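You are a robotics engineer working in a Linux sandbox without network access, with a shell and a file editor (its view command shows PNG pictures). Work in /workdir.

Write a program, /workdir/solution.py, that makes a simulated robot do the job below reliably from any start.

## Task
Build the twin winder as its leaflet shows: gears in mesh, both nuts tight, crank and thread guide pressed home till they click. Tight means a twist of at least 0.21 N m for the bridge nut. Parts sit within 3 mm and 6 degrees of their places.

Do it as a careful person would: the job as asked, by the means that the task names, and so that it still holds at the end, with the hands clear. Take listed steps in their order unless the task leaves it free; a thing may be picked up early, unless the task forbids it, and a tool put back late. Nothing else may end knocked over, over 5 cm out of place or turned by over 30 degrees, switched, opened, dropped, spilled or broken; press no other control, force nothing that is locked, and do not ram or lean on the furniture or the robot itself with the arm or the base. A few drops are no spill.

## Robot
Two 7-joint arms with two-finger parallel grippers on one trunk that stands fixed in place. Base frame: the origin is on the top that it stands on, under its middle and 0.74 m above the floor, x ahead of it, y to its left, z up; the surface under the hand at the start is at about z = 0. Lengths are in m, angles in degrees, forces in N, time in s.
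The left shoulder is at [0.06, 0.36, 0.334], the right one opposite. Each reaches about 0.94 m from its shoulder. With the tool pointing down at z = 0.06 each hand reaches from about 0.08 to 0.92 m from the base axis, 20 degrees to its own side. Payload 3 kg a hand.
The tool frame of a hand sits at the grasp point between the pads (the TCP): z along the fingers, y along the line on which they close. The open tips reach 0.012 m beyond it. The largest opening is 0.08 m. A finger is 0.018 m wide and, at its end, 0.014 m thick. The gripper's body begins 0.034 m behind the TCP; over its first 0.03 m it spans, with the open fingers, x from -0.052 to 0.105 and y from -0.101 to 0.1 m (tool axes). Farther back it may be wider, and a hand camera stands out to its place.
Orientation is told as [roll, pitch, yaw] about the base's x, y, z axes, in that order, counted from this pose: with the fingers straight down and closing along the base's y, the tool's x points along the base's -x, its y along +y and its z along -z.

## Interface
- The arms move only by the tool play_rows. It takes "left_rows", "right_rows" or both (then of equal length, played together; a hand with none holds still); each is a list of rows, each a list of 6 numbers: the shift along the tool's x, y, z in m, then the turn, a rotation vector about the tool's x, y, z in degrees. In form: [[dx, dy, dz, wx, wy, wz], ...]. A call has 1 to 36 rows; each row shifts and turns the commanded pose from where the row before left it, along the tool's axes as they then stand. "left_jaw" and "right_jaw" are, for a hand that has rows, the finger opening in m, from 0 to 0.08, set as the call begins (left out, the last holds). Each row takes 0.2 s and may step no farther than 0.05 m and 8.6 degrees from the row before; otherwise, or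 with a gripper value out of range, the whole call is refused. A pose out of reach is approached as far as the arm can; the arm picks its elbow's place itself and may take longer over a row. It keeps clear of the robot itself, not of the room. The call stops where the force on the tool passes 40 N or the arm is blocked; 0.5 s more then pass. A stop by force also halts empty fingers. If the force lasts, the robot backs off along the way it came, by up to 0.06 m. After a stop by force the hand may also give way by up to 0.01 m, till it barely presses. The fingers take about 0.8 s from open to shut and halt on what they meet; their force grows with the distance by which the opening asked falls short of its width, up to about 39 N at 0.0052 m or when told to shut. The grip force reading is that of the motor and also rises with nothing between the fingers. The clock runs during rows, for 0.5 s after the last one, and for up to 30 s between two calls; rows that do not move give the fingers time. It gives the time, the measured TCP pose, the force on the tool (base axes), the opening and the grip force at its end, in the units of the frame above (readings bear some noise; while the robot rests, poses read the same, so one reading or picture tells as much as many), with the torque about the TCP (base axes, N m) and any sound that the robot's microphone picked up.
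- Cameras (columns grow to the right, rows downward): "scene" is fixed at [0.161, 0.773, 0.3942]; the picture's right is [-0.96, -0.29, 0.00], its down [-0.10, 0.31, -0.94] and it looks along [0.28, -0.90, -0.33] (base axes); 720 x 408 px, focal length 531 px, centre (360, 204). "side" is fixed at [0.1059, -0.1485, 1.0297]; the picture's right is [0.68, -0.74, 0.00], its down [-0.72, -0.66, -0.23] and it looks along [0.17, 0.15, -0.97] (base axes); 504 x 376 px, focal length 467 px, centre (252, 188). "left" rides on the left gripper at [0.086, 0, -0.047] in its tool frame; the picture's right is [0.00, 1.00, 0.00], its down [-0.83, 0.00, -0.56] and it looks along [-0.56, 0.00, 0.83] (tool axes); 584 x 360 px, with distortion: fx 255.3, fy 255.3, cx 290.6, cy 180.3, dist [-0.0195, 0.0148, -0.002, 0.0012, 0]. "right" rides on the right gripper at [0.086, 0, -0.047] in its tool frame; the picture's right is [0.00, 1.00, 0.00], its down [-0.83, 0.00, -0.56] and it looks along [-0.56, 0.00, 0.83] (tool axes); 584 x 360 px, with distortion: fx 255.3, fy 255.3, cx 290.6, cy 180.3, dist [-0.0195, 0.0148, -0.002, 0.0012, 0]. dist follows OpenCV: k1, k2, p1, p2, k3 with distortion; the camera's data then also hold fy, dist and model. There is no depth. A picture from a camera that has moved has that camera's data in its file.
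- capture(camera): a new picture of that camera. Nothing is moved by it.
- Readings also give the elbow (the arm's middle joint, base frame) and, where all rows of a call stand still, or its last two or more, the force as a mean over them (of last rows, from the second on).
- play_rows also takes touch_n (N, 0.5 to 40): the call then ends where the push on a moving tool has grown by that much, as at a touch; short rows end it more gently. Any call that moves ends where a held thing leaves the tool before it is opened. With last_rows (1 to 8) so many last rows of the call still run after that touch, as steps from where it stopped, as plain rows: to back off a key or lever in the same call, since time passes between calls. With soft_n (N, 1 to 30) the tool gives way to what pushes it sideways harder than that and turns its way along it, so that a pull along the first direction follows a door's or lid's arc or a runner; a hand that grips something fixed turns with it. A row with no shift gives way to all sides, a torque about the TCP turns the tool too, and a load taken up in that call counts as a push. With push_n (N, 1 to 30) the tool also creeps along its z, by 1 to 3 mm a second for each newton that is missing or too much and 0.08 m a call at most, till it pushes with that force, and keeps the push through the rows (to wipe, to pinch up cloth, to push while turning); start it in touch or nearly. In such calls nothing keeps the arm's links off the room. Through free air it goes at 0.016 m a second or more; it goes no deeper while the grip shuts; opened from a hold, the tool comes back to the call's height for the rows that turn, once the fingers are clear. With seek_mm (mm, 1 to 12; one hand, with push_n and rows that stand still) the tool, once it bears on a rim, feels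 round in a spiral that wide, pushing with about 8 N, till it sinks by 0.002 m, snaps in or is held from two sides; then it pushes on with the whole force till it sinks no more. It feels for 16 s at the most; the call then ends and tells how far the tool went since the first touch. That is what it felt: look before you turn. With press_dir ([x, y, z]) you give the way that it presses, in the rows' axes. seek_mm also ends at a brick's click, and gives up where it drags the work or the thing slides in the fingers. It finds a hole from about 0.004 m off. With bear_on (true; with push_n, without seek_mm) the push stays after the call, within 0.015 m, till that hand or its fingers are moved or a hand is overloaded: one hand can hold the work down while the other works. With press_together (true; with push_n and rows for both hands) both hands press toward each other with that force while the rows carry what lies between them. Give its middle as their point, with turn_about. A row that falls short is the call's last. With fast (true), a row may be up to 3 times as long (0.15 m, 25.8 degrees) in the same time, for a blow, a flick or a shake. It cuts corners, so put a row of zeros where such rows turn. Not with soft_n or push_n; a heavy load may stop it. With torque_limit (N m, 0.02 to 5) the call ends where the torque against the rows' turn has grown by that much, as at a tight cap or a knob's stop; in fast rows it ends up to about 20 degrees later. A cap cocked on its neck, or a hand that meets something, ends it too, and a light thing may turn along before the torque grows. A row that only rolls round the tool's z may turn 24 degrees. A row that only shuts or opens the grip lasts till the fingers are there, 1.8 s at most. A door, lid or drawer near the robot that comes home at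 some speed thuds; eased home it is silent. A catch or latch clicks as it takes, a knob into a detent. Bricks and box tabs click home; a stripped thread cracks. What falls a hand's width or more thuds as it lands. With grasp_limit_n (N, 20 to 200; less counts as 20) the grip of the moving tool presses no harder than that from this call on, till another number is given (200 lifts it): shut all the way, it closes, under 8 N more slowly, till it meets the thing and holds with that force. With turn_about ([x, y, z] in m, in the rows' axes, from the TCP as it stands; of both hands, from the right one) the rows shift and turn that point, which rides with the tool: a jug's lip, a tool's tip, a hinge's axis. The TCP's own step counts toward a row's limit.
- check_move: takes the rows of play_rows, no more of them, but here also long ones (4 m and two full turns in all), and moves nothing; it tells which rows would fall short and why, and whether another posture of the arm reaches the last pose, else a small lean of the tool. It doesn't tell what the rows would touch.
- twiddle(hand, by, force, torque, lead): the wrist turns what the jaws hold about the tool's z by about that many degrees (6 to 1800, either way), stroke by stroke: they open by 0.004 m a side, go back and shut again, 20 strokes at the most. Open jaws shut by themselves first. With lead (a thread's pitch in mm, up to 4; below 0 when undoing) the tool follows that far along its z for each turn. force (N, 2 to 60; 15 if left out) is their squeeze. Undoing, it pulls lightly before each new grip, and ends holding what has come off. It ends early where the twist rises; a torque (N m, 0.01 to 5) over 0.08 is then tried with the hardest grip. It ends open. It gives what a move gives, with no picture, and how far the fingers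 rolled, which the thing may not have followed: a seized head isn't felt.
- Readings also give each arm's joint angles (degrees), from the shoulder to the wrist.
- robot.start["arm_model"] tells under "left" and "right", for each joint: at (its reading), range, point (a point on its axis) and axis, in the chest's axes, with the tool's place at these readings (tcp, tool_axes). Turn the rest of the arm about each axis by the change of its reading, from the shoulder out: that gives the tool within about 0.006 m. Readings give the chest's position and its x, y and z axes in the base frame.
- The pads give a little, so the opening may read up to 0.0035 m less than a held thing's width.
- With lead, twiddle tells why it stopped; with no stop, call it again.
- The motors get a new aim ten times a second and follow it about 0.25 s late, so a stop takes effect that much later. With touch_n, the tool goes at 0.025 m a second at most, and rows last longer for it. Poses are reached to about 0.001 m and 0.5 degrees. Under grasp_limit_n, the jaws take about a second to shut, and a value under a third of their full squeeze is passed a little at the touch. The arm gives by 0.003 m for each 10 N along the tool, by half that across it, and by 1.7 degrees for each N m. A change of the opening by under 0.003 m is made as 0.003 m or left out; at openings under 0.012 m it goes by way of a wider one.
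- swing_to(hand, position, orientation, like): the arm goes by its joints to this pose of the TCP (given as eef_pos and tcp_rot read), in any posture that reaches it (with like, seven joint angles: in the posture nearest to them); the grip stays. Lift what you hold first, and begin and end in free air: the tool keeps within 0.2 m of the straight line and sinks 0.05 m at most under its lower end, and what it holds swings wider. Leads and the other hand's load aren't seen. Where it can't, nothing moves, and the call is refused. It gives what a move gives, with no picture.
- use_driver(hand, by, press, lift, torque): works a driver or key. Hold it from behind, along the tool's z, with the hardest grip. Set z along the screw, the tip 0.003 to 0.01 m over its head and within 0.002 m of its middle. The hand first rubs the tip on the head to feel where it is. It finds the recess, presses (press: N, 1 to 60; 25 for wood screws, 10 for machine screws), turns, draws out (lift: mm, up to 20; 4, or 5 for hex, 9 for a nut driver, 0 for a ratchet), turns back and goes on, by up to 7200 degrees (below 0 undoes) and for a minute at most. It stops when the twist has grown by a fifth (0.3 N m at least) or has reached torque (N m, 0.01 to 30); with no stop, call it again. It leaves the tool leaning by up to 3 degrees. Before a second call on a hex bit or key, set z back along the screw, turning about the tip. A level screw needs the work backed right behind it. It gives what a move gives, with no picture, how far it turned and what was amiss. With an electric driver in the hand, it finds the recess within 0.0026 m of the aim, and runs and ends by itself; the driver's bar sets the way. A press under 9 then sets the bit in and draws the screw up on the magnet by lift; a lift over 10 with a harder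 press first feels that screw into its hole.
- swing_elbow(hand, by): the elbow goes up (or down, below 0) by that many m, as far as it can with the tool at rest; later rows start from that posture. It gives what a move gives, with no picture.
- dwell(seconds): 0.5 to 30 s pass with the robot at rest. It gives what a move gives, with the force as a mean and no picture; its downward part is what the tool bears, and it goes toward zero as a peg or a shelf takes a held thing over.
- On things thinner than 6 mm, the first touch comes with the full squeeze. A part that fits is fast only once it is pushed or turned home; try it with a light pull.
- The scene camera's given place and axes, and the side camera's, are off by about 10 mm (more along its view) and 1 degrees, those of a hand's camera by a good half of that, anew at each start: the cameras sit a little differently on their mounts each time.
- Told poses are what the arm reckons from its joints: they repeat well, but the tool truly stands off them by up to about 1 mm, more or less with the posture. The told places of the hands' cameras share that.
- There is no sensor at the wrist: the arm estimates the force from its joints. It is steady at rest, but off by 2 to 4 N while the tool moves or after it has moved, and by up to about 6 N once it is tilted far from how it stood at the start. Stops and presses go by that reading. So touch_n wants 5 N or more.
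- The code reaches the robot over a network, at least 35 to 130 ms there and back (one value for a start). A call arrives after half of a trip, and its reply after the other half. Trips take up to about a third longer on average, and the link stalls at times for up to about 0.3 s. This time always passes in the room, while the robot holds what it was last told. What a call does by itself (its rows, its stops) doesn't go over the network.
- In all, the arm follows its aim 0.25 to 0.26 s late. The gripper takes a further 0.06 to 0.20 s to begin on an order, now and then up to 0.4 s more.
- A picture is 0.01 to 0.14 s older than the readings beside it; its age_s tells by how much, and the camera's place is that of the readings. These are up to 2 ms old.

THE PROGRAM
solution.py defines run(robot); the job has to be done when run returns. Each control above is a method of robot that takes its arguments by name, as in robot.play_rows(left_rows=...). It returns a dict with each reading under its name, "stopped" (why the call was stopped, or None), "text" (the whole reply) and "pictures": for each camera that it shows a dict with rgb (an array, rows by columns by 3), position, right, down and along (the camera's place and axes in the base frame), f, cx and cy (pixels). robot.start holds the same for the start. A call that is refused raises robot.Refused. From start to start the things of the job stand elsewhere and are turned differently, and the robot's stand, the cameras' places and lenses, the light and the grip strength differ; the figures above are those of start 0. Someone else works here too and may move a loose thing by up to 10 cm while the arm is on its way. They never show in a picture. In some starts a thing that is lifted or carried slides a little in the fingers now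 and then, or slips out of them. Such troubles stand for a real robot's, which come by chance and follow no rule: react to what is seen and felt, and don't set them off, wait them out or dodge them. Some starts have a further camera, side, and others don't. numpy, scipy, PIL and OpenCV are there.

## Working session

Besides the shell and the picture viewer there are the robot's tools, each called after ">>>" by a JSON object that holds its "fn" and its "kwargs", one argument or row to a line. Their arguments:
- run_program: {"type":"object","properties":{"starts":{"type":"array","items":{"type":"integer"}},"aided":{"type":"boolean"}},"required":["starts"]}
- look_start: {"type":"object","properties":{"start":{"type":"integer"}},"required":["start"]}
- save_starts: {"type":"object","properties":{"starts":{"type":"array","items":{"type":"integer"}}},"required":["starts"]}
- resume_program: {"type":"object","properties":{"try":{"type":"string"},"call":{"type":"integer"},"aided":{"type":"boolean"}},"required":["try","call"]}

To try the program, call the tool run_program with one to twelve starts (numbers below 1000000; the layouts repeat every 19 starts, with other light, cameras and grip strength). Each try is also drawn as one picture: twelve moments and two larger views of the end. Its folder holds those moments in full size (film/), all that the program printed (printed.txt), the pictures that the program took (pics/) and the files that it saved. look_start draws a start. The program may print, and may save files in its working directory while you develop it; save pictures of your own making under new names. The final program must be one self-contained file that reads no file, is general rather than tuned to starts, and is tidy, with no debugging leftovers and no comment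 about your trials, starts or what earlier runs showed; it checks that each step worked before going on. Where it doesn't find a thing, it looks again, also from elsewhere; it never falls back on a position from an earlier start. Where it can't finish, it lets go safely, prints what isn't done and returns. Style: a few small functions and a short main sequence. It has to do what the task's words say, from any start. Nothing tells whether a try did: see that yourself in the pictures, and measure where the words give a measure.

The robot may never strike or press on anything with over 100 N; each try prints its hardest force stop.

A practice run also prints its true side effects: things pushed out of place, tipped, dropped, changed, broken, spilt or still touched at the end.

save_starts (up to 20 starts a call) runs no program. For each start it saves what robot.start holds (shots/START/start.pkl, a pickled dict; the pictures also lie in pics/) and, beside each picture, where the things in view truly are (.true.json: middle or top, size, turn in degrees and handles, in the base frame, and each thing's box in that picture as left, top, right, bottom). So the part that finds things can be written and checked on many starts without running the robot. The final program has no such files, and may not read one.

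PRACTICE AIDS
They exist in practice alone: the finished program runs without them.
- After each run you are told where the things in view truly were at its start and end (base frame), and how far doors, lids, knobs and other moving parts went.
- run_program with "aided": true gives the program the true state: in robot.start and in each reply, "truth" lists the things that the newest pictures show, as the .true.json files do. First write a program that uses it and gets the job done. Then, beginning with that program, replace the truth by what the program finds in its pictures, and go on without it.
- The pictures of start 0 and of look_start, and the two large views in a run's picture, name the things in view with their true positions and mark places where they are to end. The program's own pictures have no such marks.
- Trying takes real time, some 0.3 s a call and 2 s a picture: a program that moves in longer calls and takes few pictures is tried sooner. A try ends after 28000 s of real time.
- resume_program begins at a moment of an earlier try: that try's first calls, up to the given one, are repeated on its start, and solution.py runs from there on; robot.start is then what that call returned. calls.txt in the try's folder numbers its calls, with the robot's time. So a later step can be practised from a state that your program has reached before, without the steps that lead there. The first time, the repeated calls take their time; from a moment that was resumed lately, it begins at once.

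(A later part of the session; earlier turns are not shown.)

```bash
cd /workdir && cat src/a_geom.py src/b_shape.py src/c_kit.py
```

```text
"""Builds the twin winder. Lengths are in mm, angles in degrees, poses are 4 x 4 matrices."""
import contextlib
import copy
import functools
import itertools
import operator
from dataclasses import dataclass

import cv2
import numpy as np
from scipy import ndimage
from scipy.spatial.transform import Rotation

# ---------------------------------------------------------------- poses


def shift(x=0.0, y=0.0, z=0.0):
    pose = np.eye(4)
    pose[:3, 3] = x, y, z
    return pose


def turn(x=0.0, y=0.0, z=0.0):
    """The pose of a rotation vector."""
    pose = np.eye(4)
    pose[:3, :3] = cv2.Rodrigues(np.radians([x, y, z]))[0]
    return pose


def rotvec(pose):
    axis = (pose - pose.mT)[..., [2, 0, 1], [1, 2, 0]]
    angle = np.arctan2(norm(axis, axis=-1), np.linalg.trace(pose[..., :3, :3]) - 1)
    return unit(axis) * np.degrees(angle)[..., None]


def nudge(step):
    return shift(*step[:3]) @ turn(*step[3:])


def apply(pose, points):
    return points @ pose[..., :3, :3].mT + pose[..., None, :3, 3]


def unit(vectors):
    return vectors / (norm(vectors, axis=-1, keepdims=True) + 1e-9)


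def tilt_of(pose):
    return np.degrees(np.arccos(np.clip(pose[..., 2, 2], -1, 1)))


def yaw_of(pose):
    return np.degrees(np.arctan2(pose[1, 0], pose[0, 0]))


def wrapped(angle, period=360.0):
    return (angle + period / 2) % period - period / 2


inv, norm, first = np.linalg.inv, np.linalg.norm, operator.itemgetter(0)
FLIP = turn(y=180)

# ---------------------------------------------------------------- shapes

# Each paint's log lightness, redness and yellowness against the mat, and how much these vary.
PAINTS = {"black": (-1.0, 0, -0.09, 0.27, 0.06, 0.08), "brass": (-0.5, 0.17, 0.6, 0.4, 0.08, 0.2),
          "grey": (-0.15, -0.01, -0.11, 0.33, 0.045, 0.05), "green": (-0.8, -0.42, 0.01, 0.35, 0.14, 0.09),
          "orange": (-0.5, 0.47, 0.5, 0.4, 0.11, 0.19), "red": (-0.85, 0.68, 0.23, 0.35, 0.19, 0.08),
          "wood": (-0.2, 0.12, 0.24, 0.25, 0.06, 0.06), "mat": (-0.03, 0.005, 0.01, 0.2, 0.035, 0.045),
          "shade": (-0.6, 0.05, 0.05, 0.35, 0.05, 0.06), "table": (-0.68, 0.2, 0.11, 0.25, 0.07, 0.08),
          "grain": (-0.65, 0.3, 0.26, 0.2, 0.06, 0.07), "blue": (-0.4, -0.3, -0.45, 0.3, 0.1, 0.12),
          "cloth": (-0.4, -0.1, 0.12, 0.35, 0.05, 0.08)}
PART_PAINTS = 7


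@dataclass
class Solid:
    """An upright box, or the cylinder inside it, with the outlines that its top and foot show."""
    low: tuple
    high: tuple
    radius: float
    paint: str
    outlines: list
    holes: tuple = ()
    smooth: bool = False


def ring(x, y, radius, count=24):
    angles = np.arange(count) * 2 * np.pi / count
    return np.c_[x + radius * np.cos(angles), y + radius * np.sin(angles)]


def rod(radius, foot, top, paint="grey", x=0, y=0, bore=0):
    return Solid((x - radius, y - radius, foot), (x + radius, y + radius, top), radius, paint,
                 [ring(x, y, radius, 12 if radius < 5 else 24)], ((x, y, bore),) if bore else (), True)


def box(half_x, half_y, foot, top, paint="grey", x=0, y=0, holes=()):
    corners = np.array([[-1, -1], [1, -1], [1, 1], [-1, 1]]) * [half_x, half_y] + [x, y]
    return Solid((*corners[0], foot), (*corners[2], top), 1e4, paint, [corners], holes)


def wheel(teeth, foot, top, paint):
    """A spur wheel of module 2 with a tooth on its x axis."""
    tooth = np.array([teeth - 2.6 - 1.9j, teeth + 1.4 - 0.5j, teeth + 1.4 + 0.5j, teeth - 2.6 + 1.9j])
    outline = np.outer(np.exp(2j * np.pi * np.arange(teeth) / teeth), tooth).ravel()
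    return Solid((-teeth, -teeth, foot), (teeth, teeth, top), teeth - 0.5, paint,
                 [np.c_[outline.real, outline.imag]])


def edge_samples(outline, spacing):
    """Points along a closed outline, with their outward normals."""
    samples = []
    for start, end in zip(outline, np.roll(outline, -1, axis=0)):
        count = max(1, round(norm(end - start) / spacing))
        along = unit(end - start)
        samples += [(*(start + (end - start) * (i + 0.5) / count), along[1], -along[0]) for i in range(count)]
    return samples


class Shape:
    """A union of solids, the most striking one first.

    It looks the same after a turn by `period` about its axis (0: after any), and upside down if `reversible`.
    After the turns `near_misses` it looks nearly the same.
    """

    def __init__(self, *solids, spacing=3.0, period=0, reversible=False, near_misses=(), toothless=None):
        self.period, self.reversible, self.near_misses = period, reversible, near_misses
        self.toothless = toothless or self
        self.low = np.array([s.low for s in solids], float)
        self.high = np.array([s.high for s in solids], float)
        self.radius = np.array([s.radius for s in solids], float)
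        self.paints = np.array([list(PAINTS).index(s.paint) for s in solids])
        self.centre = (self.low + self.high) / 2
        self.middle = (self.low.min(0) + self.high.max(0)) / 2
        self.half = self.high.max(0) - self.middle
        self.size = norm(self.half)
        rims, flanks, skin = [], [], []
        for index, solid in enumerate(solids):
            foot, top = solid.low[2], solid.high[2]
            levels = np.linspace(foot, top, 2 * max(1, round((top - foot) / spacing * 1.5)) + 1)[1::2]
            around = edge_samples(solid.outlines[0], spacing)
            bores = [s for hole in solid.holes for s in edge_samples(ring(*hole, 16)[::-1], 9)]
            for z, up in ((foot, -1), (top, 1)):
                rims += [(x, y, z, nx, ny, 0, 0, 0, up) for x, y, nx, ny in around + bores]
                skin += [(x - 2 * nx, y - 2 * ny, z, 0, 0, up, index) for x, y, nx, ny in around[1::2]]
            skin += [(x, y, z, nx, ny, 0, index) for x, y, nx, ny in around[1::2] for z in levels[::2]]
            if solid.smooth:
                flanks += [(*self.centre[index, :2], z, side * solid.radius) for z in levels for side in (-1, 1)]
        self.rims, self.flanks, self.skin = np.array(rims), np.reshape(flanks, (-1, 4)), np.array(skin)
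        self.rims = self.rims[self.distance(self.rims[:, :3]) > -1.9]
        self.points = np.float32(np.insert(np.r_[self.rims[:, :3], self.skin[:, :3], self.centre].T, 3, 1, 0))

    def distance(self, points):
        return self.distances(points).min(-1)

    def distances(self, points):
        x, y, z = (abs(points[..., i, None] - self.centre[:, i]) for i in range(3))
        half_x, half_y, half_z = (self.high - self.centre).T
        side, cap = np.maximum(np.maximum(x - half_x, y - half_y), np.sqrt(x * x + y * y) - self.radius), z - half_z
        return np.where((side > 0) & (cap > 0), np.sqrt(side * side + cap * cap), np.maximum(side, cap))

    def hides(self, points, eye, skin=0.25):
        """Which points the eye cannot see for this shape."""
        rays = (eye - points + 1e-7)[:, None]
        ends = (self.low + skin - points[:, None]) / rays, (self.high - skin - points[:, None]) / rays
        offset, flat = points[:, None, :2] - self.centre[:, :2], rays[..., :2]
        square = (flat ** 2).sum(-1)
        nearest = -(offset * flat).sum(-1) / square
        half = np.sqrt(np.maximum(nearest ** 2 - ((offset ** 2).sum(-1) - (self.radius - skin) ** 2) / square, 0))
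        enter = np.maximum(np.minimum(*ends).max(-1), np.maximum(nearest - half, 0))
        leave = np.minimum(np.maximum(*ends).min(-1), np.minimum(nearest + half, 1))
        return (leave > enter).any(1)

    def contour(self, eye):
        """The edge points that the eye sees, and their tangents."""
        points, side, cap = np.split(self.rims, 3, axis=1)
        faces = np.any([((eye - points) * normal).sum(1) > 0 for normal in (side, cap)], 0)
        points, tangents = points[faces], np.cross(cap, side)[faces]
        towards = (eye - self.flanks[:, :3]) * [1, 1, 0]
        radius = self.flanks[:, 3:]
        lean = np.clip(radius / (norm(towards, axis=1, keepdims=True) + 1e-6), -1, 1)
        out = unit(towards) * lean + np.cross([0, 0, 1], unit(towards)) * np.sqrt(1 - lean ** 2)
        points = np.r_[points, self.flanks[:, :3] + out * radius]
        tangents = np.r_[tangents, np.tile([0, 0, 1], (len(out), 1))]
        seen = ~self.hides(points, eye)
        return points[seen], tangents[seen]

    def surface(self, eye, up):
        """The surface points that face both the eye and the light from above, and their paints."""
        normals = self.skin[:, 3:6]
        skin = self.skin[((unit(eye - self.skin[:, :3]) * normals).sum(1) > 0.3) & (normals @ up > 0.3)]
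        skin = skin[~self.hides(skin[:, :3], eye)]
        return skin[:, :3], self.paints[skin[:, 6].astype(int)]

# ---------------------------------------------------------------- the kit, in the frame of its base plate

COLOURS = ("red", "green")
MAT_TOP, PLATE_TOP, PARTS_TOP = 9.0, 25.0, 100.0
GEAR_ROW, REEL_ROW, RACK_XS, RACK_Y = -22, 38, (-105, -25, 40, 100), 245
GEAR_YS, POST_YS, REEL_YS, GUIDE_Y = (-50, -20, 10, 52), (100, -100), (10, -50), 75

PLATE = Shape(box(60, 120, PLATE_TOP - 0.6, PLATE_TOP,
                  holes=[*((GEAR_ROW, y, 8.5) for y in GEAR_YS), (REEL_ROW, GUIDE_Y, 5.3)]),
              *(rod(4, PLATE_TOP, PLATE_TOP + 51, x=GEAR_ROW, y=y) for y in POST_YS),
              *(rod(2.9, PLATE_TOP, PLATE_TOP + 41, x=REEL_ROW, y=y) for y in REEL_YS), spacing=4)
MAT = Shape(box(155, 360, 0, MAT_TOP, x=4), spacing=40)
HOLDERS = Shape(box(120, 16, MAT_TOP, 25, x=-2, y=RACK_Y), box(16, 16, MAT_TOP, 25, x=50, y=-255),
                box(60, 120, MAT_TOP, PLATE_TOP - 1),
                *(box(26, 4.5, MAT_TOP, 19, x=125, y=y) for y in (-70, 70)),
                *(box(66, 11, MAT_TOP, 17, y=y) for y in (-101, 101)), box(11, 126, MAT_TOP, 17), spacing=8)
TABLE = Shape(box(1000, 1000, -100, 0), spacing=2000)
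# The arms keep out of what lies past the table's ends and over its far right corner.
BEYOND, CORNER = Shape(box(1000, 200, 0, 1000), spacing=2000), Shape(box(200, 300, 0, 260, x=580, y=-630), spacing=60)
LEAFLET, LEAFLET_POSE = Shape(box(60, 207, 0, 305, x=60), spacing=20), shift(172) @ turn(y=30)
CLOTH = Shape(box(140, 130, 0, 80, x=20, y=550), spacing=100)


def gear(teeth, paint, shoulder, top):
    axle = [rod(7.5, 22, 36, paint), rod(4, 0.3, shoulder), *[rod(2.8, shoulder, top - 0.5)] * (top > shoulder + 1)]
    return Shape(wheel(teeth, 14, 22, paint), *axle, period=360 / teeth, near_misses=np.divide((-90, 90, 180), teeth),
                 toothless=Shape(rod(teeth, 14, 22, paint), *axle))


def reel(paint):
    return Shape(rod(14.9, 4, 44, paint), rod(15.5, 0, 4, "wood", bore=3.6), rod(15.5, 44, 48, "wood", bore=3.6),
                 reversible=True)


SHAPES = {
    "bush": Shape(rod(7.8, 0.2, 17.8, "brass", bore=4.4), reversible=True),
    "big gear": gear(30, "grey", 70, 80),
    "spindle gear": gear(12, "black", 49, 65),
    "idler gear": gear(18, "orange", 49.5, 50),
    "spacer": Shape(rod(9, 0, 32, bore=4.4), reversible=True),
    "bar": Shape(box(16, 114, 0, 8, holes=[*((0, y, 5) for y in GEAR_YS), *((0, y, 4.5) for y in POST_YS)]),
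                 period=360, near_misses=[180]),
    "nut": Shape(rod(14.7, 5, 14, "brass", bore=4), rod(8, 0, 5, "brass", bore=4)),
    "guide": Shape(rod(9, 42.5, 53), rod(9, 34.5, 39), rod(4.9, 0, 42.5)),
    "red reel": reel("red"),
    "green reel": reel("green"),
    "red bobbin": Shape(rod(12.5, 0, 13, "red", bore=3.3), reversible=True),
    "green bobbin": Shape(rod(12.5, 0, 13, "green", bore=3.3), reversible=True),
    "crank": Shape(rod(7.3, 8, 27, "red", x=30), rod(5.5, 4, 8, "red", x=30), rod(10, 0, 11, bore=3),
                   box(14.5, 6.8, 0, 4, x=21), period=360),
}
# The leaflet's order, with the place of each part's foot.
STEPS = [*(("bush", shift(GEAR_ROW, y, 15)) for y in GEAR_YS),
         *((f"{kind} gear", shift(GEAR_ROW, y, 19)) for kind, y in zip(("spindle", "idler", "spindle", "big"), GEAR_YS)),
         *(("spacer", shift(GEAR_ROW, y, PLATE_TOP)) for y in POST_YS),
         ("bar", shift(GEAR_ROW, 0, 57)),
         *(("nut", shift(GEAR_ROW, y, 65)) for y in POST_YS),
         ("guide", shift(REEL_ROW, GUIDE_Y, 16)),
         *((f"{colour} reel", shift(REEL_ROW, y, PLATE_TOP)) for colour, y in zip(COLOURS, REEL_YS)),
         *((f"{colour} bobbin", shift(GEAR_ROW, y, 68)) for colour, y in zip(COLOURS, REEL_YS)),
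         ("crank", shift(GEAR_ROW, GEAR_YS[-1], 90) @ turn(z=-90))]


@dataclass
class Fit:
    """How a part goes home: the height over its seat at which it meets its mate, and the push (N) and twist that
    work it down. For a part that may sit tight also the force (N) to press it with, the height of the face to
    press on and the gap that the fingertips leave for a pin there."""
    entry: float
    push: float
    twist: float
    press: float = 0.0
    face: float = 0.0
    gap: float = 13.0
    clicks: bool = False


FITS = {"bush": Fit(10, 20, 10, 28, 18, gap=0), "big gear": Fit(14, 8, 2), "spindle gear": Fit(14, 8, 4),
        "idler gear": Fit(14, 8, 3), "spacer": Fit(51, 16, 6, 20, 32), "bar": Fit(42, 14, 0.4),
        "nut": Fit(11, 0, 0, 8, 14), "guide": Fit(9, 8, 5, 31, 53, gap=0, clicks=True),
        "crank": Fit(9, 8, 3, 31, 11, gap=0, clicks=True),
        **{f"{colour} reel": Fit(41, 14, 6, 14, 48) for colour in COLOURS},
        **{f"{colour} bobbin": Fit(16, 14, 6, 20, 13) for colour in COLOURS}}


class Part:
    """A piece of the kit. Its pose is None while it is carried or lost."""

    def __init__(self, kind, place=None):
        self.kind, self.place, self.shape, self.fit = kind, place, SHAPES[kind], FITS[kind]
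        self.pose = self.last_seen = None
        self.fitted, self.tried = False, []

    def lose(self, near):
        self.pose, self.last_seen = None, near
```

```bash
cd /workdir && cat src/d_see.py src/f_arm.py src/g_robot.py
```

```text
# ---------------------------------------------------------------- seeing


class View:
    """An undistorted picture with the camera's pose. `screens` are the shapes that may hide things in it."""

    def __init__(self, picture, arm):
        self.lens = np.array([[picture["f"], 0, picture["cx"]],
                              [0, picture.get("fy", picture["f"]), picture["cy"]], [0, 0, 1]])
        self.size = picture["rgb"].shape[1::-1]
        maps = cv2.initUndistortRectifyMap(self.lens, np.array(picture.get("dist", np.zeros(5)), float), None,
                                           self.lens, self.size, cv2.CV_32FC1)
        self.rgb = cv2.remap(np.ascontiguousarray(picture["rgb"]), *maps, cv2.INTER_CUBIC,
                             borderMode=cv2.BORDER_REPLICATE)
        self.log = np.log(cv2.GaussianBlur(self.rgb.astype(np.float32), (0, 0), 0.6) + 40)
        self.told = shift(*np.multiply(picture["position"], 1000))
        axes = np.transpose([picture["right"], picture["down"], picture["along"]])
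        self.told[:3, :3] = Rotation.from_matrix(axes).as_matrix()
        self.screens = []
        self.correct(arm)

    def correct(self, arm):
        self.pose, self.palette = arm.told_error @ self.told @ arm.mount_error, arm.palette

    def pixels(self, in_camera):
        return (in_camera @ self.lens.T)[..., :2] / np.maximum(in_camera[..., 2:], 1e-3)

    def project(self, points):
        return self.pixels(apply(inv(self.pose), points))

    def on_level(self, pixels, level):
        rays = np.c_[pixels, np.ones(len(pixels))] @ inv(self.lens).T @ self.pose[:3, :3].T
        return self.pose[:3, 3] + rays * (level - self.pose[2, 3]) / np.minimum(rays[:, 2:], -0.01)

    def paints(self):
        return self.palette[tuple(cv2.split(cv2.GaussianBlur(self.rgb, (0, 0), 0.6) // 4))]

    def blurred(self, image=None):
        """This view with its picture, or another in its place, blurred enough to smooth a gear's teeth."""
        view = copy.copy(self)
        view.log = cv2.GaussianBlur(self.log if image is None else image, (0, 0), 1.6)
        return view

    def shows(self, points, screens=()):
        pixels = self.project(points)
        shown = ((pixels > 4) & (pixels < np.subtract(self.size, 5))).all(-1)
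        for shape, pose in [*self.screens, *screens]:
            local = apply(inv(pose), np.r_[points[shown], [self.pose[:3, 3]]])
            shown[shown] = ~shape.hides(local[:-1], local[-1])
        return shown


def sample(image, pixels):
    """Image values at an array of places that has two leading axes."""
    return cv2.remap(image, pixels.astype(np.float32), None, cv2.INTER_LINEAR, borderMode=cv2.BORDER_REPLICATE)


def palette_for(mat_colour):
    """A table of the likeliest paint for every colour, for a camera that shows the mat in this log colour."""
    colours = np.log(np.indices((64, 64, 64)).transpose(1, 2, 3, 0) * 4 + 41.5) - mat_colour
    colours = colours @ [[1 / 3, 1, 0.5], [1 / 3, -1, 0.5], [1 / 3, 0, -1]]
    return np.argmax([(8 + (((colours - paint[:3]) / paint[3:]) ** 2).sum(-1)) ** -6 / np.prod(paint[3:])
                      for paint in PAINTS.values()], 0).astype(np.uint8)


def outline_in(view, shape, pose, screens=()):
    """The shape's visible edge points (in its own frame), their pixels and their normals in the picture."""
    relative = inv(view.pose) @ pose
    points, tangents = shape.contour(inv(relative)[:3, 3])
    shown = view.shows(apply(pose, points), screens)
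    points, tangents = points[shown], tangents[shown]
    pixels = view.pixels(apply(relative, points))
    along = unit(view.pixels(apply(relative, points + 0.1 * tangents)) - pixels)
    return points, pixels, along[:, ::-1] * [1, -1]


def nearest_edges(view, pixels, normals, reach):
    """How far along each normal the best edge lies, and how clear it is."""
    steps = np.arange(-reach - 1, reach + 1.1, 0.5)
    profile = sample(view.log, pixels[:, None] + steps[:, None] * normals[:, None])
    slope = norm(profile[:, 2:] - profile[:, :-2], axis=-1)
    before, peak, after = slope[:, :-2], slope[:, 1:-1], slope[:, 2:]
    clear = (peak >= before) * (peak > after) * peak ** 2 / (peak ** 2 + 0.05 ** 2)
    best = np.arange(len(pixels)), (clear * np.exp(-(steps[2:-2] / reach) ** 2)).argmax(1)
    between = 0.25 * (after - before)[best] / np.maximum((2 * peak - before - after)[best], 1e-6)
    return steps[2:-2][best[1]] + np.clip(between, -0.25, 0.25), clear[best]


def fit(shape, views, model, spread, reaches, screens=(), start=0.0):
    """Finds the numbers for which model(numbers, view), the shape's pose, lies on the pictures' edges.

    `spread` tells how far from zero each number is expected, `reaches` how far to look for edges in each round.
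    """
    spread = np.array(spread, float)
    numbers = np.zeros(len(spread)) + start
    for reach in reaches:
        slopes, misses, weights = [np.zeros((0, len(spread)))], [[]], [[]]
        for view in views:
            points, pixels, normals = outline_in(view, shape, model(numbers, view), screens)
            if len(points):
                varied = np.array([model(numbers + 0.01 * step, view) for step in np.eye(len(spread))])
                slopes.append(((view.project(apply(varied, points)) - pixels) * normals).sum(-1).T / 0.01)
                miss, clear = nearest_edges(view, pixels, normals, reach)
                misses.append(miss)
                weights.append(clear)
        slopes, misses, weights = map(np.concatenate, (slopes, misses, weights))
        step = np.zeros(len(spread))
        for tolerance in (reach, reach / 2, reach / 4, reach / 4):
            weighed = slopes.T * weights / (1 + ((misses - slopes @ step) / tolerance) ** 2) ** 2 / reach ** 2
            step = np.linalg.solve(weighed @ slopes + np.diag(spread ** -2), weighed @ misses - numbers / spread ** 2)
        numbers = numbers + step
    return numbers


def likeness(shape, pose, views, screens=()):
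    """From 0 to 1: how well the pictures' edges and paints bear out that the shape is there."""
    edges, paints = [np.zeros(5)], [[0]]
    for view in views:
        _, pixels, normals = outline_in(view, shape, pose, screens)
        if len(pixels):
            miss, clear = nearest_edges(view, pixels, normals, 2.5)
            edges.append(clear * np.exp(-(miss / 1.5) ** 2))
        points, paint = shape.surface((inv(pose) @ view.pose)[:3, 3], pose[2, :3])
        shown = view.shows(apply(pose, points), screens)
        columns, rows = view.project(apply(pose, points[shown])).round().astype(int).T
        paints.append(view.paints[rows, columns] == paint[shown])
    return np.concatenate(edges).mean() * min(1, 0.5 + 1.2 * np.concatenate(paints).mean())


def closest_views(views, point, count):
    views = [view for view in views if view.shows(point[None])[0]]
    return sorted(views, key=lambda view: norm(view.pose[:3, 3] - point))[:count]


class PaintCloud:
    """For each small cell over the table: the share of the views that show each paint there."""
    CELL, CORNER, CELLS = 2.5, np.array([-60, -640, -2.5]), (280, 480, 36)

    def __init__(self, views, ground):
        self.ground = ground(np.mgrid[:self.CELLS[0], :self.CELLS[1], :1].T[0] * self.CELL + self.CORNER)
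        votes = np.zeros((*self.CELLS[::-1], PART_PAINTS + 1), np.uint8)
        for view in views:
            grid = np.mgrid[3:view.size[0]:6, 3:view.size[1]:6].T
            open_table = view.shows(view.on_level(grid.reshape(-1, 2), 0)).reshape(grid.shape[:2])
            usable = cv2.resize(cv2.erode(open_table.astype(np.uint8), None), view.size)
            marks = np.dstack([view.paints == paint for paint in range(PART_PAINTS)] + [usable]) * usable[..., None]
            for level, layer in enumerate(votes):
                to_picture = view.lens @ (inv(view.pose) @ shift(*self.CORNER) @ shift(z=level * self.CELL))[:3]
                layer += cv2.warpPerspective(marks, to_picture[:, [0, 1, 3]] * [self.CELL, self.CELL, 1],
                                             self.CELLS[:2], flags=cv2.WARP_INVERSE_MAP | cv2.INTER_NEAREST)
        for layer in votes:
            layer[:] = layer * np.float32(255) / (layer[..., -1:] + np.float32(1))
        self.shares = votes

    def cells(self, points):
        cells = np.clip((points - self.CORNER) / self.CELL + 0.5, 0, np.subtract(self.CELLS, 1)).astype(int)
        return cells[..., 2], cells[..., 1], cells[..., 0]

    def lumps(self, paint, radius):
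        """The places where the paint is thick over about that radius, the thickest first."""
        shares = ndimage.uniform_filter(self.shares[..., paint], (2, 3, 3))
        thick = cv2.GaussianBlur((shares.max(0) / 255) ** 3, (0, 0), 0.6 * radius / self.CELL)
        rows, columns = np.nonzero((thick == ndimage.maximum_filter(thick, 11)) & (thick > 0.06))
        cells = np.c_[columns, rows, np.average(np.indices((self.CELLS[2], len(rows)))[0], 0,
                                                (shares[:, rows, columns] + 1.0) ** 8)]
        return cells[np.argsort(-thick[rows, columns])] * self.CELL + self.CORNER

    def rise(self, points):
        """How far each set of points has to go up to rest on the ground."""
        return (self.ground[self.cells(points)[1:]] - points[..., 2]).max(-1)

    def best_pose(self, shape, place, turns):
        """The resting pose near the place in which the shape's upper faces best match the paints, and how well."""
        skin = shape.skin[np.linspace(0, len(shape.skin) - 1, 80).astype(int)]
        turns = turns @ shift(*-shape.centre[0])
        points = apply(turns, skin[:, :3] - skin[:, 3:6])[:, None]
        rims = apply(turns, shape.rims[::3, :3])[:, None]
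        weights = np.clip(turns[:, None, 2, :3] @ skin[:, 3:6].T + 0.3, 0, 1)
        places = np.tile(place, (len(turns), 1))
        for stride in (4.5, 1.5) if shape.radius[0] < 20 else (22, 6, 1.5):
            places = places[:, None] + stride * flat_grid(2)
            places[..., 2] += self.rise(places[:, :, None] + rims)
            shares = self.shares[(*self.cells(places[:, :, None] + points), shape.paints[skin[:, 6].astype(int)])]
            scores = (shares * weights).sum(-1) / weights.sum(-1) / 255
            places = places[np.arange(len(turns)), scores.argmax(1)]
        best = scores.max(1).argmax()
        return scores.max(), shift(*places[best]) @ turns[best]


def flat_grid(count):
    return np.mgrid[-count:count + 1, -count:count + 1, :1].reshape(3, -1).T.astype(float)


def best_shift(shape, pose, views, offsets, screens=()):
    """The pose, shifted by that offset which puts most of its outline on edges."""
    scores = np.zeros(len(offsets))
    for view in views:
        points, _, normals = outline_in(view, shape, pose, screens)
        if len(points):
            pixels = view.project(apply(pose, points) + offsets[:, None])
            across, along = (((sample(view.log, pixels + step) - sample(view.log, pixels - step)) ** 2).sum(-1)
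                             for step in (normals, normals[:, ::-1] * [1, -1]))
            scores += (across / (across + 4 * along + 0.1 ** 2)).sum(1)
    return shift(*offsets[np.argmax(scores - 1e-3 * norm(offsets, axis=1))]) @ pose

# ---------------------------------------------------------------- the robot's body

SIDES = ("left", "right")
CAMERA_AT, CAMERA_ALONG = np.array([86.0, 0, -47]), np.array([-0.562, 0, 0.827])
PALM = Shape(box(23, 102, -57, -34), box(31, 104, -122, -56), box(12, 19, -74, -39, x=-41),
             box(5, 15, -82, -42.5, x=95), box(12, 15, -80, -48, x=95), box(19.5, 15, -74, -57, x=95),
             box(30, 7, -102, -62, x=55), rod(47, -290, -100), box(45, 45, -165, -110, x=-22, y=22), spacing=14)
# The trunk and an arm's foot, with the margins that the robot keeps from them.
TRUNK = Shape(rod(52, 0, 80), box(102, 32, 76, 108, x=-25), rod(36, 80, 800), box(70, 20, 100, 800, x=-70), spacing=20)
FOOT = Shape(rod(102, 0, 162), box(80, 102, 0, 120, x=-80), rod(85, 162, 260), spacing=20)


@functools.cache
def fingers(opening):
    return Shape(*(box(half_x, (outer - inner) / 2, foot, top, y=side * (opening + inner + outer) / 2)
                   for side in (-1, 1) for half_x, inner, outer, foot, top in
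                   ((9, 0, 14.5, -6.5, 12), (10, 8, 20, -15, -6.5), (10.5, 12, 27, -36, -15))), spacing=5)


def hand_at(tool, opening):
    return [(PALM, tool), (fingers(round(opening)), tool)]


def clearance(moving, standing, limit=12.0):
    """The least gap between (shape, poses) pairs and (shape, pose) pairs, for each of the poses."""
    least = np.full(len(moving[0][1]), limit)
    for shape, poses in moving:
        inverses = inv(poses)
        for other, pose in standing:
            small, large, ways = (shape, other, inv(pose) @ poses) if shape.size < other.size else (other, shape, inverses @ pose)
            near = np.flatnonzero((least > -3) & (large.distance(apply(ways, small.middle[None]))[:, 0] < small.size + limit))
            if len(near):
                points = (np.float32(ways[near, :3]).reshape(-1, 4) @ small.points).reshape(len(near), 3, -1)
                x, y, z = (abs(points[:, i] - float(large.middle[i])) < float(large.half[i]) + limit for i in range(3))
                index, at = np.nonzero(x & y & z)
                np.minimum.at(least, near[index], large.distance(points[index, :, at]))
    return least


class Chain:
    """One arm's kinematics, with balls for its links. Joint angles come in batches."""

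    def __init__(self, model, chest):
        self.at, self.range = np.array(model["at"]), np.array(model["range"])
        self.points = apply(chest, np.multiply(model["point"], 1000))
        self.axes = unit(np.array(model["axis"]) @ chest[:3, :3].T)
        self.cross = np.cross(self.axes[:, None], -np.eye(3))
        self.tool = shift(*np.multiply(model["tcp"], 1000))
        self.tool[:3, :3] = Rotation.from_matrix(np.transpose(model["tool_axes"])).as_matrix()
        self.tool = chest @ self.tool
        shoulder, _, upper, elbow, wrist = self.points[:5]
        forearm = self.axes[4] * ((elbow - wrist) @ self.axes[4])
        outward = self.axes[5] * np.sign(np.cross(self.tool[:3, 3] - wrist, self.tool[:3, 2]) @ self.axes[5])
        balls = [*((0, shoulder + k * self.axes[1], 68) for k in (-70, 0, 70)), (0, shoulder - [0, 0, 100], 75),
                 *((2, shoulder + k * (upper - shoulder), 68) for k in (0.35, 0.6, 0.85)),
                 *((2, elbow + k * self.axes[3], 62) for k in (-55, 55)),
                 *((4, wrist + k * forearm, 60) for k in (0.85, 0.65)),
                 *((4, wrist + k * forearm + out * outward, 50) for k, out in ((0.45, 35), (0.22, 75), (0, 80), (0, 0))),
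                 *((6, self.tool[:3, 3] - back * self.tool[:3, 2], 52) for back in (245, 170))]
        self.links, self.centres, self.radii = map(np.array, zip(*balls))
        self.foot = shift(*shoulder[:2])

    def motions(self, joints):
        """How each link has moved from where the model shows it."""
        angles = np.radians(joints - self.at)[..., None, None]
        moves = np.zeros((*joints.shape, 4, 4))
        moves[..., :3, :3] = np.eye(3) + np.sin(angles) * self.cross + (1 - np.cos(angles)) * (self.cross @ self.cross)
        moves[..., :3, 3] = self.points - (moves[..., :3, :3] @ self.points[..., None])[..., 0]
        moves[..., 3, 3] = 1
        for i in range(1, 7):
            moves[:, i] = moves[:, i - 1] @ moves[:, i]
        return moves

    def balls(self, joints):
        return apply(self.motions(joints)[:, self.links], self.centres[:, None])[:, :, 0]

    def margin(self, joints):
        return np.minimum(joints - self.range[:, 0], self.range[:, 1] - joints)

    def solve(self, targets, joints, rounds, relax=0.0):
        """Joint angles for the tool poses and whether they reach. `relax` eases them away from their ends."""
        for i in range(rounds):
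            moves = self.motions(joints)
            tool = moves[:, 6] @ self.tool
            miss = np.c_[(targets - tool)[:, :3, 3] / 300, np.radians(rotvec(targets[:, :3, :3] @ tool[:, :3, :3].mT))]
            axes = (moves[..., :3, :3] @ self.axes[..., None])[..., 0]
            levers = tool[:, None, :3, 3] - apply(moves, self.points[:, None])[:, :, 0]
            slopes = np.concatenate([np.cross(axes, levers) / 300, axes], -1)
            ease = np.exp((self.range[:, 0] - joints) / 12) - np.exp((joints - self.range[:, 1]) / 12)
            free = np.clip(self.margin(joints) / 25, 0.02, 1)[..., None] ** 2
            ease = (ease - joints * [0, 0, 0.002, 0, 0, 0, 0])[..., None] * relax * (i < rounds - 5)
            jacobian = np.swapaxes(slopes, 1, 2)
            push = np.linalg.solve(jacobian @ (free * slopes) + 0.0003 * np.eye(6), miss[..., None] - jacobian @ ease)
            step = np.degrees((ease + free * slopes @ push)[..., 0])
            joints = np.clip(joints + step / np.maximum(1, abs(step).max(1, keepdims=True) / 30),
                             self.range[:, 0] + 2, self.range[:, 1] - 2)
        return joints, norm(miss, axis=1) < 0.004

    def seeds(self, targets):
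        """A spread of postures that face the targets, as starting points for solve."""
        postures = np.array([[0, 10, 0, 130, 0, 40, 0], [0, 20, 0, 110, 70, 50, 0], [0, 20, 0, 110, -70, 50, 0],
                             *([0, lean, a, 155, b, 55, 0] for a in (-70, 70) for lean, b in ((45, -1.2 * a), (-45, 1.2 * a)))], float)
        joints = np.tile(postures, (len(targets), 1))
        targets = np.repeat(targets, len(postures), 0)

        def bearing(poses):
            return np.degrees(np.arctan2(*(poses[:, 1::-1, 3] - self.points[0, 1::-1]).T))

        joints[:, 0] = wrapped((bearing(targets) - bearing(self.motions(joints)[:, 6] @ self.tool)) * self.axes[0, 2])
        rest = inv(self.motions(joints)[:, 6] @ self.tool) @ targets
        roll = np.degrees(np.arctan2(rest[:, 1, 0] - rest[:, 0, 1], rest[:, 0, 0] + rest[:, 1, 1]))
        middle = self.range[6].mean()
        joints[:, 6] = middle + wrapped(roll * (self.axes[6] @ self.tool[:3, 2]) - middle)
        return np.clip(joints, *self.range.T).reshape(-1, len(postures), 7)

    def tools(self, joints):
        return self.motions(joints)[:, 6] @ self.tool

    def stages(self, start, end):
        """Postures on the way between two, so close together that the tool goes nearly straight from one to the next."""
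        way = self.tools(np.linspace(start, end, 13))[:, :3, 3]
        bulge = way - np.linspace(way[0], way[-1], 13)
        return np.linspace(start, end, 2 + int(max(norm(bulge, axis=1).max() / 140, -bulge[:, 2].min() / 35) ** 0.5))[1:]

    def own_room(self, joints, furniture):
        """The least gap: of the links to the furniture, of wrist and hand to the upper arm, of the elbow to the middle."""
        balls = self.balls(joints)
        gaps = [shape.distance(apply(inv(pose), balls[:, 7:])) - self.radii[7:] for shape, pose in furniture]
        gaps.append((norm(balls[:, 11:, None] - balls[:, None, :6], axis=-1) - self.radii[:6]).min(2) - self.radii[11:])
        gaps.append(PALM.distance(apply(inv(self.tools(joints)), balls[:, :6])) - self.radii[:6])
        gaps.append(balls[:, 7:9, 1] * np.sign(self.foot[1, 3]) - 55)
        return np.hstack(gaps).min(1)

    def shared_room(self, joints, other, other_joints):
        """The least gap between this arm and the other one, but for that between the two hands."""
        mine, theirs = self.balls(joints), other.balls(other_joints)
        gaps = [(norm(mine[:, :, None] - theirs[:, None], axis=-1) - self.radii).min(2),
                PALM.distance(apply(inv(self.tools(joints)), theirs)),
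                PALM.distance(apply(inv(other.tools(other_joints)), mine))]
        return (np.min(gaps, 0) - self.radii).min(1) - 14

# ---------------------------------------------------------------- driving one arm

REST = np.array([0, -8, 0, 143, 0, 50, 0])
# Bends of shoulder, elbow and wrist that hold the hand high over the table.
RAISED = ((-14, 129, 65), (12, 103, 65), (-30, 148, 55), (-25, 105, 75))


class Setback(Exception):
    """A step did not work out as planned."""


class Arm:
    """An arm's readings and moves. `aim` is the pose last commanded, `load` the part in its fingers."""

    def __init__(self, robot, side):
        self.robot, self.side = robot, side
        self.mount_error, self.told_error, self.heard = np.eye(4), np.eye(4), ""
        self.palette = self.load = self.in_hand = self.grasp = self.other = None
        self.knocks = 0
        chest = shift(*np.multiply(robot.start["chest position"], 1000))
        chest[:3, :3] = Rotation.from_matrix(np.transpose(robot.start["chest axes"])).as_matrix()
        self.chain = Chain(robot.start["arm_model"][side], chest)
        self.outward = np.sign(self.chain.foot[1, 3])
        self.read(robot.start)

    def read(self, reply, aim=None):
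        """Takes in a call's readings, and tells whether the call ran to its end."""
        self.reply, self.joints = reply, np.array(reply[f"{self.side}_joint angles"])
        self.gap = reply[f"{self.side}_finger_gap"] * 1000
        self.tool = shift(*np.multiply(reply[f"{self.side}_eef_pos"], 1000))
        self.tool[:3, :3] = Rotation.from_euler("xyz", reply[f"{self.side}_tcp_rot"], degrees=True).as_matrix()
        self.tool = self.told_error @ self.tool @ FLIP
        self.heard += str(reply.get("heard", ""))
        ended = not reply["stopped"] and "out of reach" not in reply["text"]
        self.aim = aim if ended and aim is not None else self.tool
        return ended

    def lag(self):
        """What to add to an aim to make up for how far the tool falls short of it."""
        return self.aim @ inv(self.tool)

    def turned(self, angle):
        """The tool's pose after a turn about the load's axis."""
        return self.tool @ self.in_hand @ turn(z=angle) @ inv(self.in_hand)

    def parked(self):
        return self.tool[1, 3] * self.outward > 480 and abs(self.joints - REST)[1:].max() < 10

    def rest(self, work=np.eye(4)):
        """A posture out of the other arm's way. Where that works near this shoulder, it faces right away."""
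        x, y = (self.chain.foot - work)[:2, 3]
        if np.hypot(x, y) > 280 and self.parked():
            return self.joints
        bearing = 70 if np.hypot(x, y) > 280 else np.clip(np.degrees(np.arctan2(y * self.outward, x)) % 360, 70, 158)
        return np.r_[bearing * self.outward * round(self.chain.axes[0, 2]), REST[1:]]

    def move(self, *targets, step=11.0, jaw=None, wait=0, **options):
        """Goes straight from pose to pose, by at most `step` a row, then waits so many rows. Tells whether it arrived."""
        rows = []
        for start, end in itertools.pairwise([self.aim, *targets]):
            way = inv(start) @ end
            count = int(max(norm(way[:3, 3]) / step, norm(rotvec(way)) / min(8, 2 * step))) + 1
            spin = rotvec(way) / count
            rows += [[*(turn(*-i * spin)[:3, :3] @ way[:3, 3] / count / 1000), *spin] for i in range(count)]
        rows = np.r_[rows, np.zeros((wait, 6))].tolist()
        if jaw is not None:
            options[f"{self.side}_jaw"] = float(np.clip(jaw, 0, 80)) / 1000
        if "push_n" in options:
            options["press_dir"] = (-self.aim[2, :3]).tolist()
        for at in range(0, len(rows), 36):
            reply = self.robot.play_rows(**{f"{self.side}_rows": rows[at:at + 36]}, **options)
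            if not self.read(reply, None if "push_n" in options else targets[-1]):
                return False
        return True

    def swing(self, joints):
        """Goes to the posture by the joints, or else by rows along the same way. Tells whether it arrived."""
        tools = self.chain.tools(np.linspace(self.joints, joints, 13))
        angles = Rotation.from_matrix((tools[-1] @ FLIP)[:3, :3]).as_euler("xyz", degrees=True)
        try:
            self.read(self.robot.swing_to(hand=self.side, position=(tools[-1, :3, 3] / 1000).tolist(),
                                          orientation=angles.tolist(), like=joints.tolist()), self.told_error @ tools[-1])
        except self.robot.Refused:
            self.move(*self.told_error @ tools[1:]); log("  by rows", joints.round(), self.joints)
        if any(word in str(self.reply["stopped"]) for word in ("force", "blocked")):
            self.knocks += 1
            raise Setback(f"the {self.side} arm met something on its way")
        return norm((self.tool - tools[-1])[:3] * [50, 50, 50, 1]) < 8

    def view(self):
        view = View(self.robot.capture(camera=self.side)["pictures"][self.side], self)
        view.screens.append((fingers(round(self.gap)), self.tool))
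        return view
```

```bash
cd /workdir && cat src/h_bench.py src/i_survey.py
```

```text
# ---------------------------------------------------------------- the bench: what stands where, and how to get about


class Bench:
    """Both arms and all that is known about the things in front of them."""

    def __init__(self, robot):
        self.robot, self.arms = robot, [Arm(robot, side) for side in SIDES]
        self.arms[0].other, self.arms[1].other = self.arms[::-1]
        self.plate, self.parts = None, [Part(*step) for step in STEPS]

    def clicked(self):
        return any(sound in arm.heard for sound in ("click", "snap") for arm in self.arms)

    def furniture(self):
        room = [(TABLE, np.eye(4)), (BEYOND, shift(y=1150)), (BEYOND, shift(y=-1150)), *self.tall_things()]
        return room if self.plate is None else [*room, (CLOTH, self.plate), (CORNER, self.plate)]

    def tall_things(self):
        body = [(TRUNK, np.eye(4)), *((FOOT, arm.chain.foot) for arm in self.arms)]
        return body if self.plate is None else [*body, (LEAFLET, self.plate @ LEAFLET_POSE)]

    def things(self, *but):
        kit = [] if self.plate is None else [(shape, self.plate) for shape in (MAT, HOLDERS, PLATE)]
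        return kit + [(part.shape, part.pose) for part in self.parts if part.pose is not None and part not in but]

    def around(self, point, radius, *but):
        """What stands on the table or the mat within that radius of the point."""
        return [(shape, pose) for shape, pose in self.things(*but)[1:] + self.tall_things()
                if shape.distance(apply(inv(pose), point[None]))[0] < radius]

    def ground(self, points):
        """The height of the table, the mat or a holder under each point."""
        x, y, _ = np.moveaxis(apply(inv(self.plate), points), -1, 0)
        return np.max([high[2] * ((x > low[0]) & (x < high[0]) & (y > low[1]) & (y < high[1]))
                       for shape in (MAT, HOLDERS) for low, high in zip(shape.low, shape.high)], 0)

    def room(self, arm, joints, other_joints):
        return np.minimum(arm.chain.own_room(joints, self.furniture()),
                          arm.chain.shared_room(joints, arm.other.chain, np.atleast_2d(other_joints)))

    def postures(self, arm, paths, other_joints):
        """For each path of tool poses: how awkward it is at best, and the posture at its start."""
        seeds = arm.chain.seeds(paths[:, -1])
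        chosen, costs = [seeds.reshape(-1, 7)], []
        for poses in np.repeat(paths, seeds.shape[1], 0).swapaxes(0, 1)[::-1]:
            joints, reached = arm.chain.solve(poses, chosen[-1], *((9, 0) if costs else (22, 0.15)))
            room = self.room(arm, joints, other_joints)
            strain = (10 / arm.chain.margin(joints).min(1)) ** 2 + (10 / np.maximum(room, 1)) ** 2
            costs.append(np.where(reached & (room > 2), strain + abs(joints[:, [2, 4]]).sum(1) / 100, np.inf))
            chosen.append(joints)
        costs = np.max(costs, 0).reshape(seeds.shape[:2])
        best = np.arange(len(paths)), costs.argmin(1)
        return costs[best], chosen[-1].reshape(seeds.shape)[best]

    def gaps(self, arm, joints):
        """How much room the arm and its load have to spare in each of the postures."""
        tools = arm.chain.tools(joints)
        moving = hand_at(tools, arm.gap) + ([(arm.load.shape, tools @ arm.in_hand)] if arm.load else [])
        standing = [*self.furniture(), (TABLE, shift(z=80)), *self.things(arm.load), *hand_at(arm.other.tool, arm.other.gap)]
        return np.minimum(self.room(arm, joints, arm.other.joints), clearance(moving, standing) - 5)

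    def routes(self, arm, goal):
        """The free ways to a posture, straight or by raised ones, the shortest first."""
        @functools.cache
        def is_free(start, end):
            count = 10 + int(abs(stops[end] - stops[start]).max() / 5)
            gaps = self.gaps(arm, np.linspace(stops[start], stops[end], count, endpoint=False))
            return (gaps > np.minimum(0, gaps[0] - 2 + np.arange(count))).all()

        straight = np.linspace(arm.joints, goal, 5)
        tools = arm.chain.tools(straight)
        tools[:, 2, 3] = 330
        raised = np.r_[arm.chain.solve(tools, straight, 6)[0],
                       [[joints[0] + joints[2], lean, 0, elbow, 0, wrist, joints[6]] for lean, elbow, wrist in RAISED
                        for joints in (*straight[::2], straight[2] * (np.arange(7) == 6))]]
        stops = np.vstack([arm.joints, raised[self.gaps(arm, raised) > 3], goal])
        routes = [[0, *by, -1] for count in range(3) for by in itertools.permutations(range(1, len(stops) - 1), count)]
        for route in sorted(routes, key=lambda route: (norm(np.diff(stops[route], axis=0), axis=1) + 50).sum()):
            if all(is_free(*leg) for leg in sorted(itertools.pairwise(route), key=min)):
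                yield np.vstack([arm.chain.stages(*leg) for leg in itertools.pairwise(stops[route])])

    def travel(self, arm, joints):
        for attempt in (1, 2, 4):
            routes = list(itertools.islice(self.routes(arm, joints), attempt))
            if abs(joints - arm.joints).max() < 1 or routes and all(map(arm.swing, routes[-1])):
                return
            log("NOWAY", arm.side, len(routes), arm.joints.round(), joints.round(), arm.other.joints.round())
        raise Setback(f"the {arm.side} arm found no way")

    def park(self, arm, work=np.eye(4)):
        """Clears the arm away from the place of work, after the other one if that stands in its way."""
        if next(self.routes(arm, arm.rest(work)), None) is None:
            self.travel(arm.other, arm.other.rest())
        self.travel(arm, arm.rest(work))

    def send(self, arm, joints, work):
        self.park(arm.other, work)
        self.travel(arm, joints)

    def view(self, arm):
        view = arm.view()
        view.screens += self.tall_things() + hand_at(arm.other.tool, arm.other.gap)
        return view

    def look(self, arm, point, distance, bearing, slant=34):
        """A view of the point, as nearly as can be towards that bearing and at that slant from straight down."""
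        offsets = np.array(list(itertools.product(range(-180, 180, 20), (0, -15, 15), (0, 40, 100))))
        tools = np.array([shift(*point) @ turn(z=bearing + yaw) @ turn(y=34 - slant + pitch) @ FLIP
                          @ shift(*-CAMERA_AT - (distance + more) * CAMERA_ALONG) for yaw, pitch, more in offsets])
        standing = [*self.furniture(), (TABLE, shift(z=PARTS_TOP)), *hand_at(arm.other.tool, arm.other.gap)]
        free = clearance(hand_at(tools, arm.gap), standing, 20) >= 20
        costs, joints = self.postures(arm, tools[:, None], arm.other.joints)
        costs = np.where(free, costs + norm(offsets / [40, 20, 60], axis=1), np.inf)
        if costs.min() == np.inf:
            raise Setback(f"the {arm.side} arm cannot look there")
        self.travel(arm, joints[costs.argmin()])
        return self.view(arm)

# ---------------------------------------------------------------- finding the plate and the parts


def blue_patch(view):
    """The mask of the largest blue area."""
    red, _, blue = cv2.split(view.log)
    blueness = blue - red - np.median(blue - red)
    mask = ndimage.binary_opening(blueness > 0.6 * np.percentile(blueness, 99), iterations=2)
    labels, _ = ndimage.label(mask)
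    return ndimage.binary_fill_holes(labels == np.bincount(labels[mask], minlength=2)[1:].argmax() + 1)


def rough_plate(view):
    """Where the blue patch puts the plate, or None if it has not the plate's size."""
    points = view.on_level(np.argwhere(blue_patch(view).T), PLATE_TOP)
    centre, sides, angle = cv2.minAreaRect(points[:, :2].astype(np.float32))
    if np.allclose(sorted(sides), (120, 240), atol=40):
        return shift(*centre) @ turn(z=wrapped(angle + 90 * (sides[0] > sides[1]), 180))
    return None


def find_plate(bench):
    for (x, y), arm in itertools.product(((330, 0), (330, 200), (500, 0), (500, 200)), bench.arms):
        bench.park(arm.other)
        bench.plate = rough_plate(bench.look(arm, (x, y * arm.outward, 0), 450, -60 * arm.outward))
        if bench.plate is not None:
            return
    raise Setback("the base plate is not to be seen")


def mat_colour(views, plate):
    points = np.array([(x, y, MAT_TOP) for x in range(-135, 150, 20) for y in range(-340, 350, 20)])
    points = apply(plate, points[HOLDERS.distance(points) > 15])
    return np.median(np.vstack([sample(view.log, view.project(points)[None])[0][view.shows(points)] for view in views]), 0)


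def calibrate(bench, arm):
    """Learns from views of the plate how the arm's camera sits on its mount and how it shows colours."""
    def plate_as_seen(x, view):
        return view.told @ inv(view.told @ nudge(x[:6])) @ level @ nudge(x[6:])

    looks = ((-170, 250, 34), (-140, 230, 10), (-110, 330, 58), (-80, 240, 34), (-50, 230, 8), (-10, 320, 55),
             (25, 230, 12), (70, 250, 34))
    views = [bench.look(arm, bench.plate[:3, 3], distance, bearing * arm.outward, slant) for bearing, distance, slant in looks]
    level = shift(*bench.plate[:2, 3]) @ turn(z=yaw_of(bench.plate))
    patches = [view.blurred(np.dstack(3 * [blue_patch(view)]).astype(np.float32)) for view in views if view.pose[2, 2] > -0.92]
    spread = [5, 5, 15, 0.7, 0.7, 0.7, 20, 20, 1.5, 0.05, 0.05, 3]
    found = fit(PLATE, patches, plate_as_seen, spread, [40, 30, 20, 12, 8])
    found = fit(PLATE, views, plate_as_seen, spread, [10, 8, 6, 5, 4, 3, 3, 2, 2, 2], start=found)
    seen = level @ nudge(found[6:])
    if arm.other.palette is None:
        bench.plate = shift(*seen[:2, 3]) @ turn(z=yaw_of(seen))
    arm.mount_error, arm.told_error = nudge(found[:6]), shift(*(bench.plate - seen)[:3, 3])
    arm.palette = palette_for(mat_colour(views, bench.plate))
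    arm.read(arm.reply)
    for view in views:
        view.correct(arm)
    return views


def tour(bench, arm):
    """Views of the table from all round, as far as this arm gives them."""
    views = []
    for x, y, bearing in ((-130, -100, -150), (-170, -250, -130), (60, -250, -70), (100, 0, -30), (110, 250, 10),
                          (20, 330, 90), (-60, 400, 170), (-150, 200, -170), (-60, 170, -100)):
        point = (bench.plate[0, 3] + x, bench.plate[1, 3] / 2 + y * arm.outward - 30, 0)
        with contextlib.suppress(Setback):
            views.append(bench.look(arm, point, 310, bearing * arm.outward))
    return views


def middle_of(shape, pose):
    return apply(pose, shape.middle[None])[0]


def refit(shape, pose, views, reaches, screens):
    pivot = shift(*middle_of(shape, pose))
    spread = [4, 4, 0.3, 0.1, 0.1, 10] if tilt_of(pose) % 179 < 1.1 else [4, 4, 3, 15, 15, 15]
    found = fit(shape, views, lambda x, _: pivot @ nudge(x) @ inv(pivot) @ pose, spread, reaches, screens)
    return pivot @ nudge(found) @ inv(pivot) @ pose


def settle(shape, pose, views, screens):
    """A resting part's pose, refined on the pictures' edges, after its likeness."""
    if others := [pose @ turn(z=angle) for angle in shape.near_misses]:
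        pose = max(pose, *others, key=lambda other: likeness(shape, other, views[:3], screens))
    pose = refit(shape, pose, views, [3, 2.5, 2, 1.5], screens)
    return likeness(shape, pose, views, screens), pose


def shake_down(shape, pose, views, screens, tries):
    """The best pose that the part settles to from this one and from some near it."""
    random, blurred = np.random.default_rng(0), [view.blurred() for view in views]
    best = settle(shape, pose, views, screens)
    for shake in random.normal(0, [2, 2, 1, 12, 12, 20], (tries, 6)) * (np.arange(tries) > 0)[:, None]:
        pivot = shift(*apply(best[1], shape.centre)[0])
        pose = refit(shape.toothless, pivot @ nudge(shake) @ inv(pivot) @ best[1], blurred, [10, 8, 6, 4], screens)
        best = max(best, settle(shape, pose, views, screens), key=first)
        if not 0.35 < best[0] < 0.7:
            break
    return best


def turns_at(shape, tilt):
    """Sets of ways in which the shape may lie at this tilt, each set going once round the vertical."""
    yaws = range(0, 360 if tilt % 180 or shape.period > 90 else 1, 15 if shape.size < 100 else 4)
    rolls = range(0, 360 if tilt % 180 and shape.period > 90 else 1, 90)
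    return [np.array([turn(z=yaw) @ turn(y=tilt) @ turn(z=roll) for yaw in yaws]) for roll in rolls]


def upturned(shape, pose, cloud):
    """The poses, none or one, in which a round part would rest with its wheel there but its ends swapped."""
    pose = pose @ shift(*shape.centre[0]) @ FLIP @ shift(*-shape.centre[0])
    rise = cloud.rise(apply(pose, shape.rims[:, :3]))
    return [shift(z=rise) @ pose] if abs(rise) < 6 and shape.period < 360 and not shape.reversible else []


def sightings(bench, shape, cloud, views, tilts):
    """For each lump of its paint that nothing known explains: how well the shape fits there, and its pose."""
    for place in cloud.lumps(shape.paints[0], min(shape.radius[0], 25)):
        close, known = closest_views(views, place, 6), bench.around(place, 70)
        astray = MAT.distance(apply(inv(bench.plate), place[None]))[0] > 160 or place[2] > 60
        if astray or len(close) < 2 or bench.around(place, 2):
            continue
        guesses = [cloud.best_pose(shape, place, turns) for tilt in tilts for turns in turns_at(shape, tilt)]
        found = []
        for _, pose in sorted((guess for guess in guesses if guess[0] > 0.22), key=first)[-4:]:
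            offsets = 1.5 * flat_grid(4 + int(min(shape.radius[0], 30) / 3.5))
            offsets[:, 2] = cloud.rise(apply(pose, shape.rims[:, :3]) + offsets[:, None])
            pose = best_shift(shape.toothless, pose, close if shape.toothless is shape else map(View.blurred, close), offsets, known)
            found += [shake_down(shape, start, close, known, 1 + 7 * any(tilts)) for start in (pose, *upturned(shape, pose, cloud))]
        if found:
            yield max(found, key=first)


def recognise(bench, views):
    """Finds the parts whose poses are not known: those that stand upright first, as most do."""
    cloud, found = PaintCloud(views, bench.ground), []
    for tilts, least in (([0], 0.6), ([25, 45, 70, 90, 105, 120, 145, 180], 0.48)):
        for shape in dict.fromkeys(part.shape for part in bench.parts if part.pose is None):
            found += [(*sighting, shape) for sighting in sightings(bench, shape, cloud, views, tilts)]
        for score, pose, shape in sorted(found, key=first, reverse=True):
            missing = [part for part in bench.parts if part.pose is None and part.shape is shape]
            if missing and score > least and clearance([(shape, pose[None])], bench.things()[3:])[0] > -3:
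                missing[0].pose = pose; missing[0].score = score
    return found


def survey(bench):
    find_plate(bench)
    views = []
    for arm in bench.arms:
        bench.park(arm.other)
        views += calibrate(bench, arm) + tour(bench, arm)
    bar = next(part for part in bench.parts if part.kind == "bar")
    sleepers = bench.plate @ shift(125, 0, 19)
    score, pose = settle(bar.shape, sleepers, closest_views(views, sleepers[:3, 3], 6), [])
    bar.pose = pose if score > 0.6 else None
    recognise(bench, views)
    return views


def look_round(bench, point):
    """Views of the point from all sides, by the arm that is at work or else by the other."""
    views = []
    for arm in sorted(bench.arms, key=Arm.parked):
        if len(views) < 4:
            bench.park(arm.other, shift(*point))
            for bearing in range(-160, 180, 60):
                with contextlib.suppress(Setback):
                    views.append(bench.look(arm, point, 250, bearing * arm.outward, 28))
    return views
```

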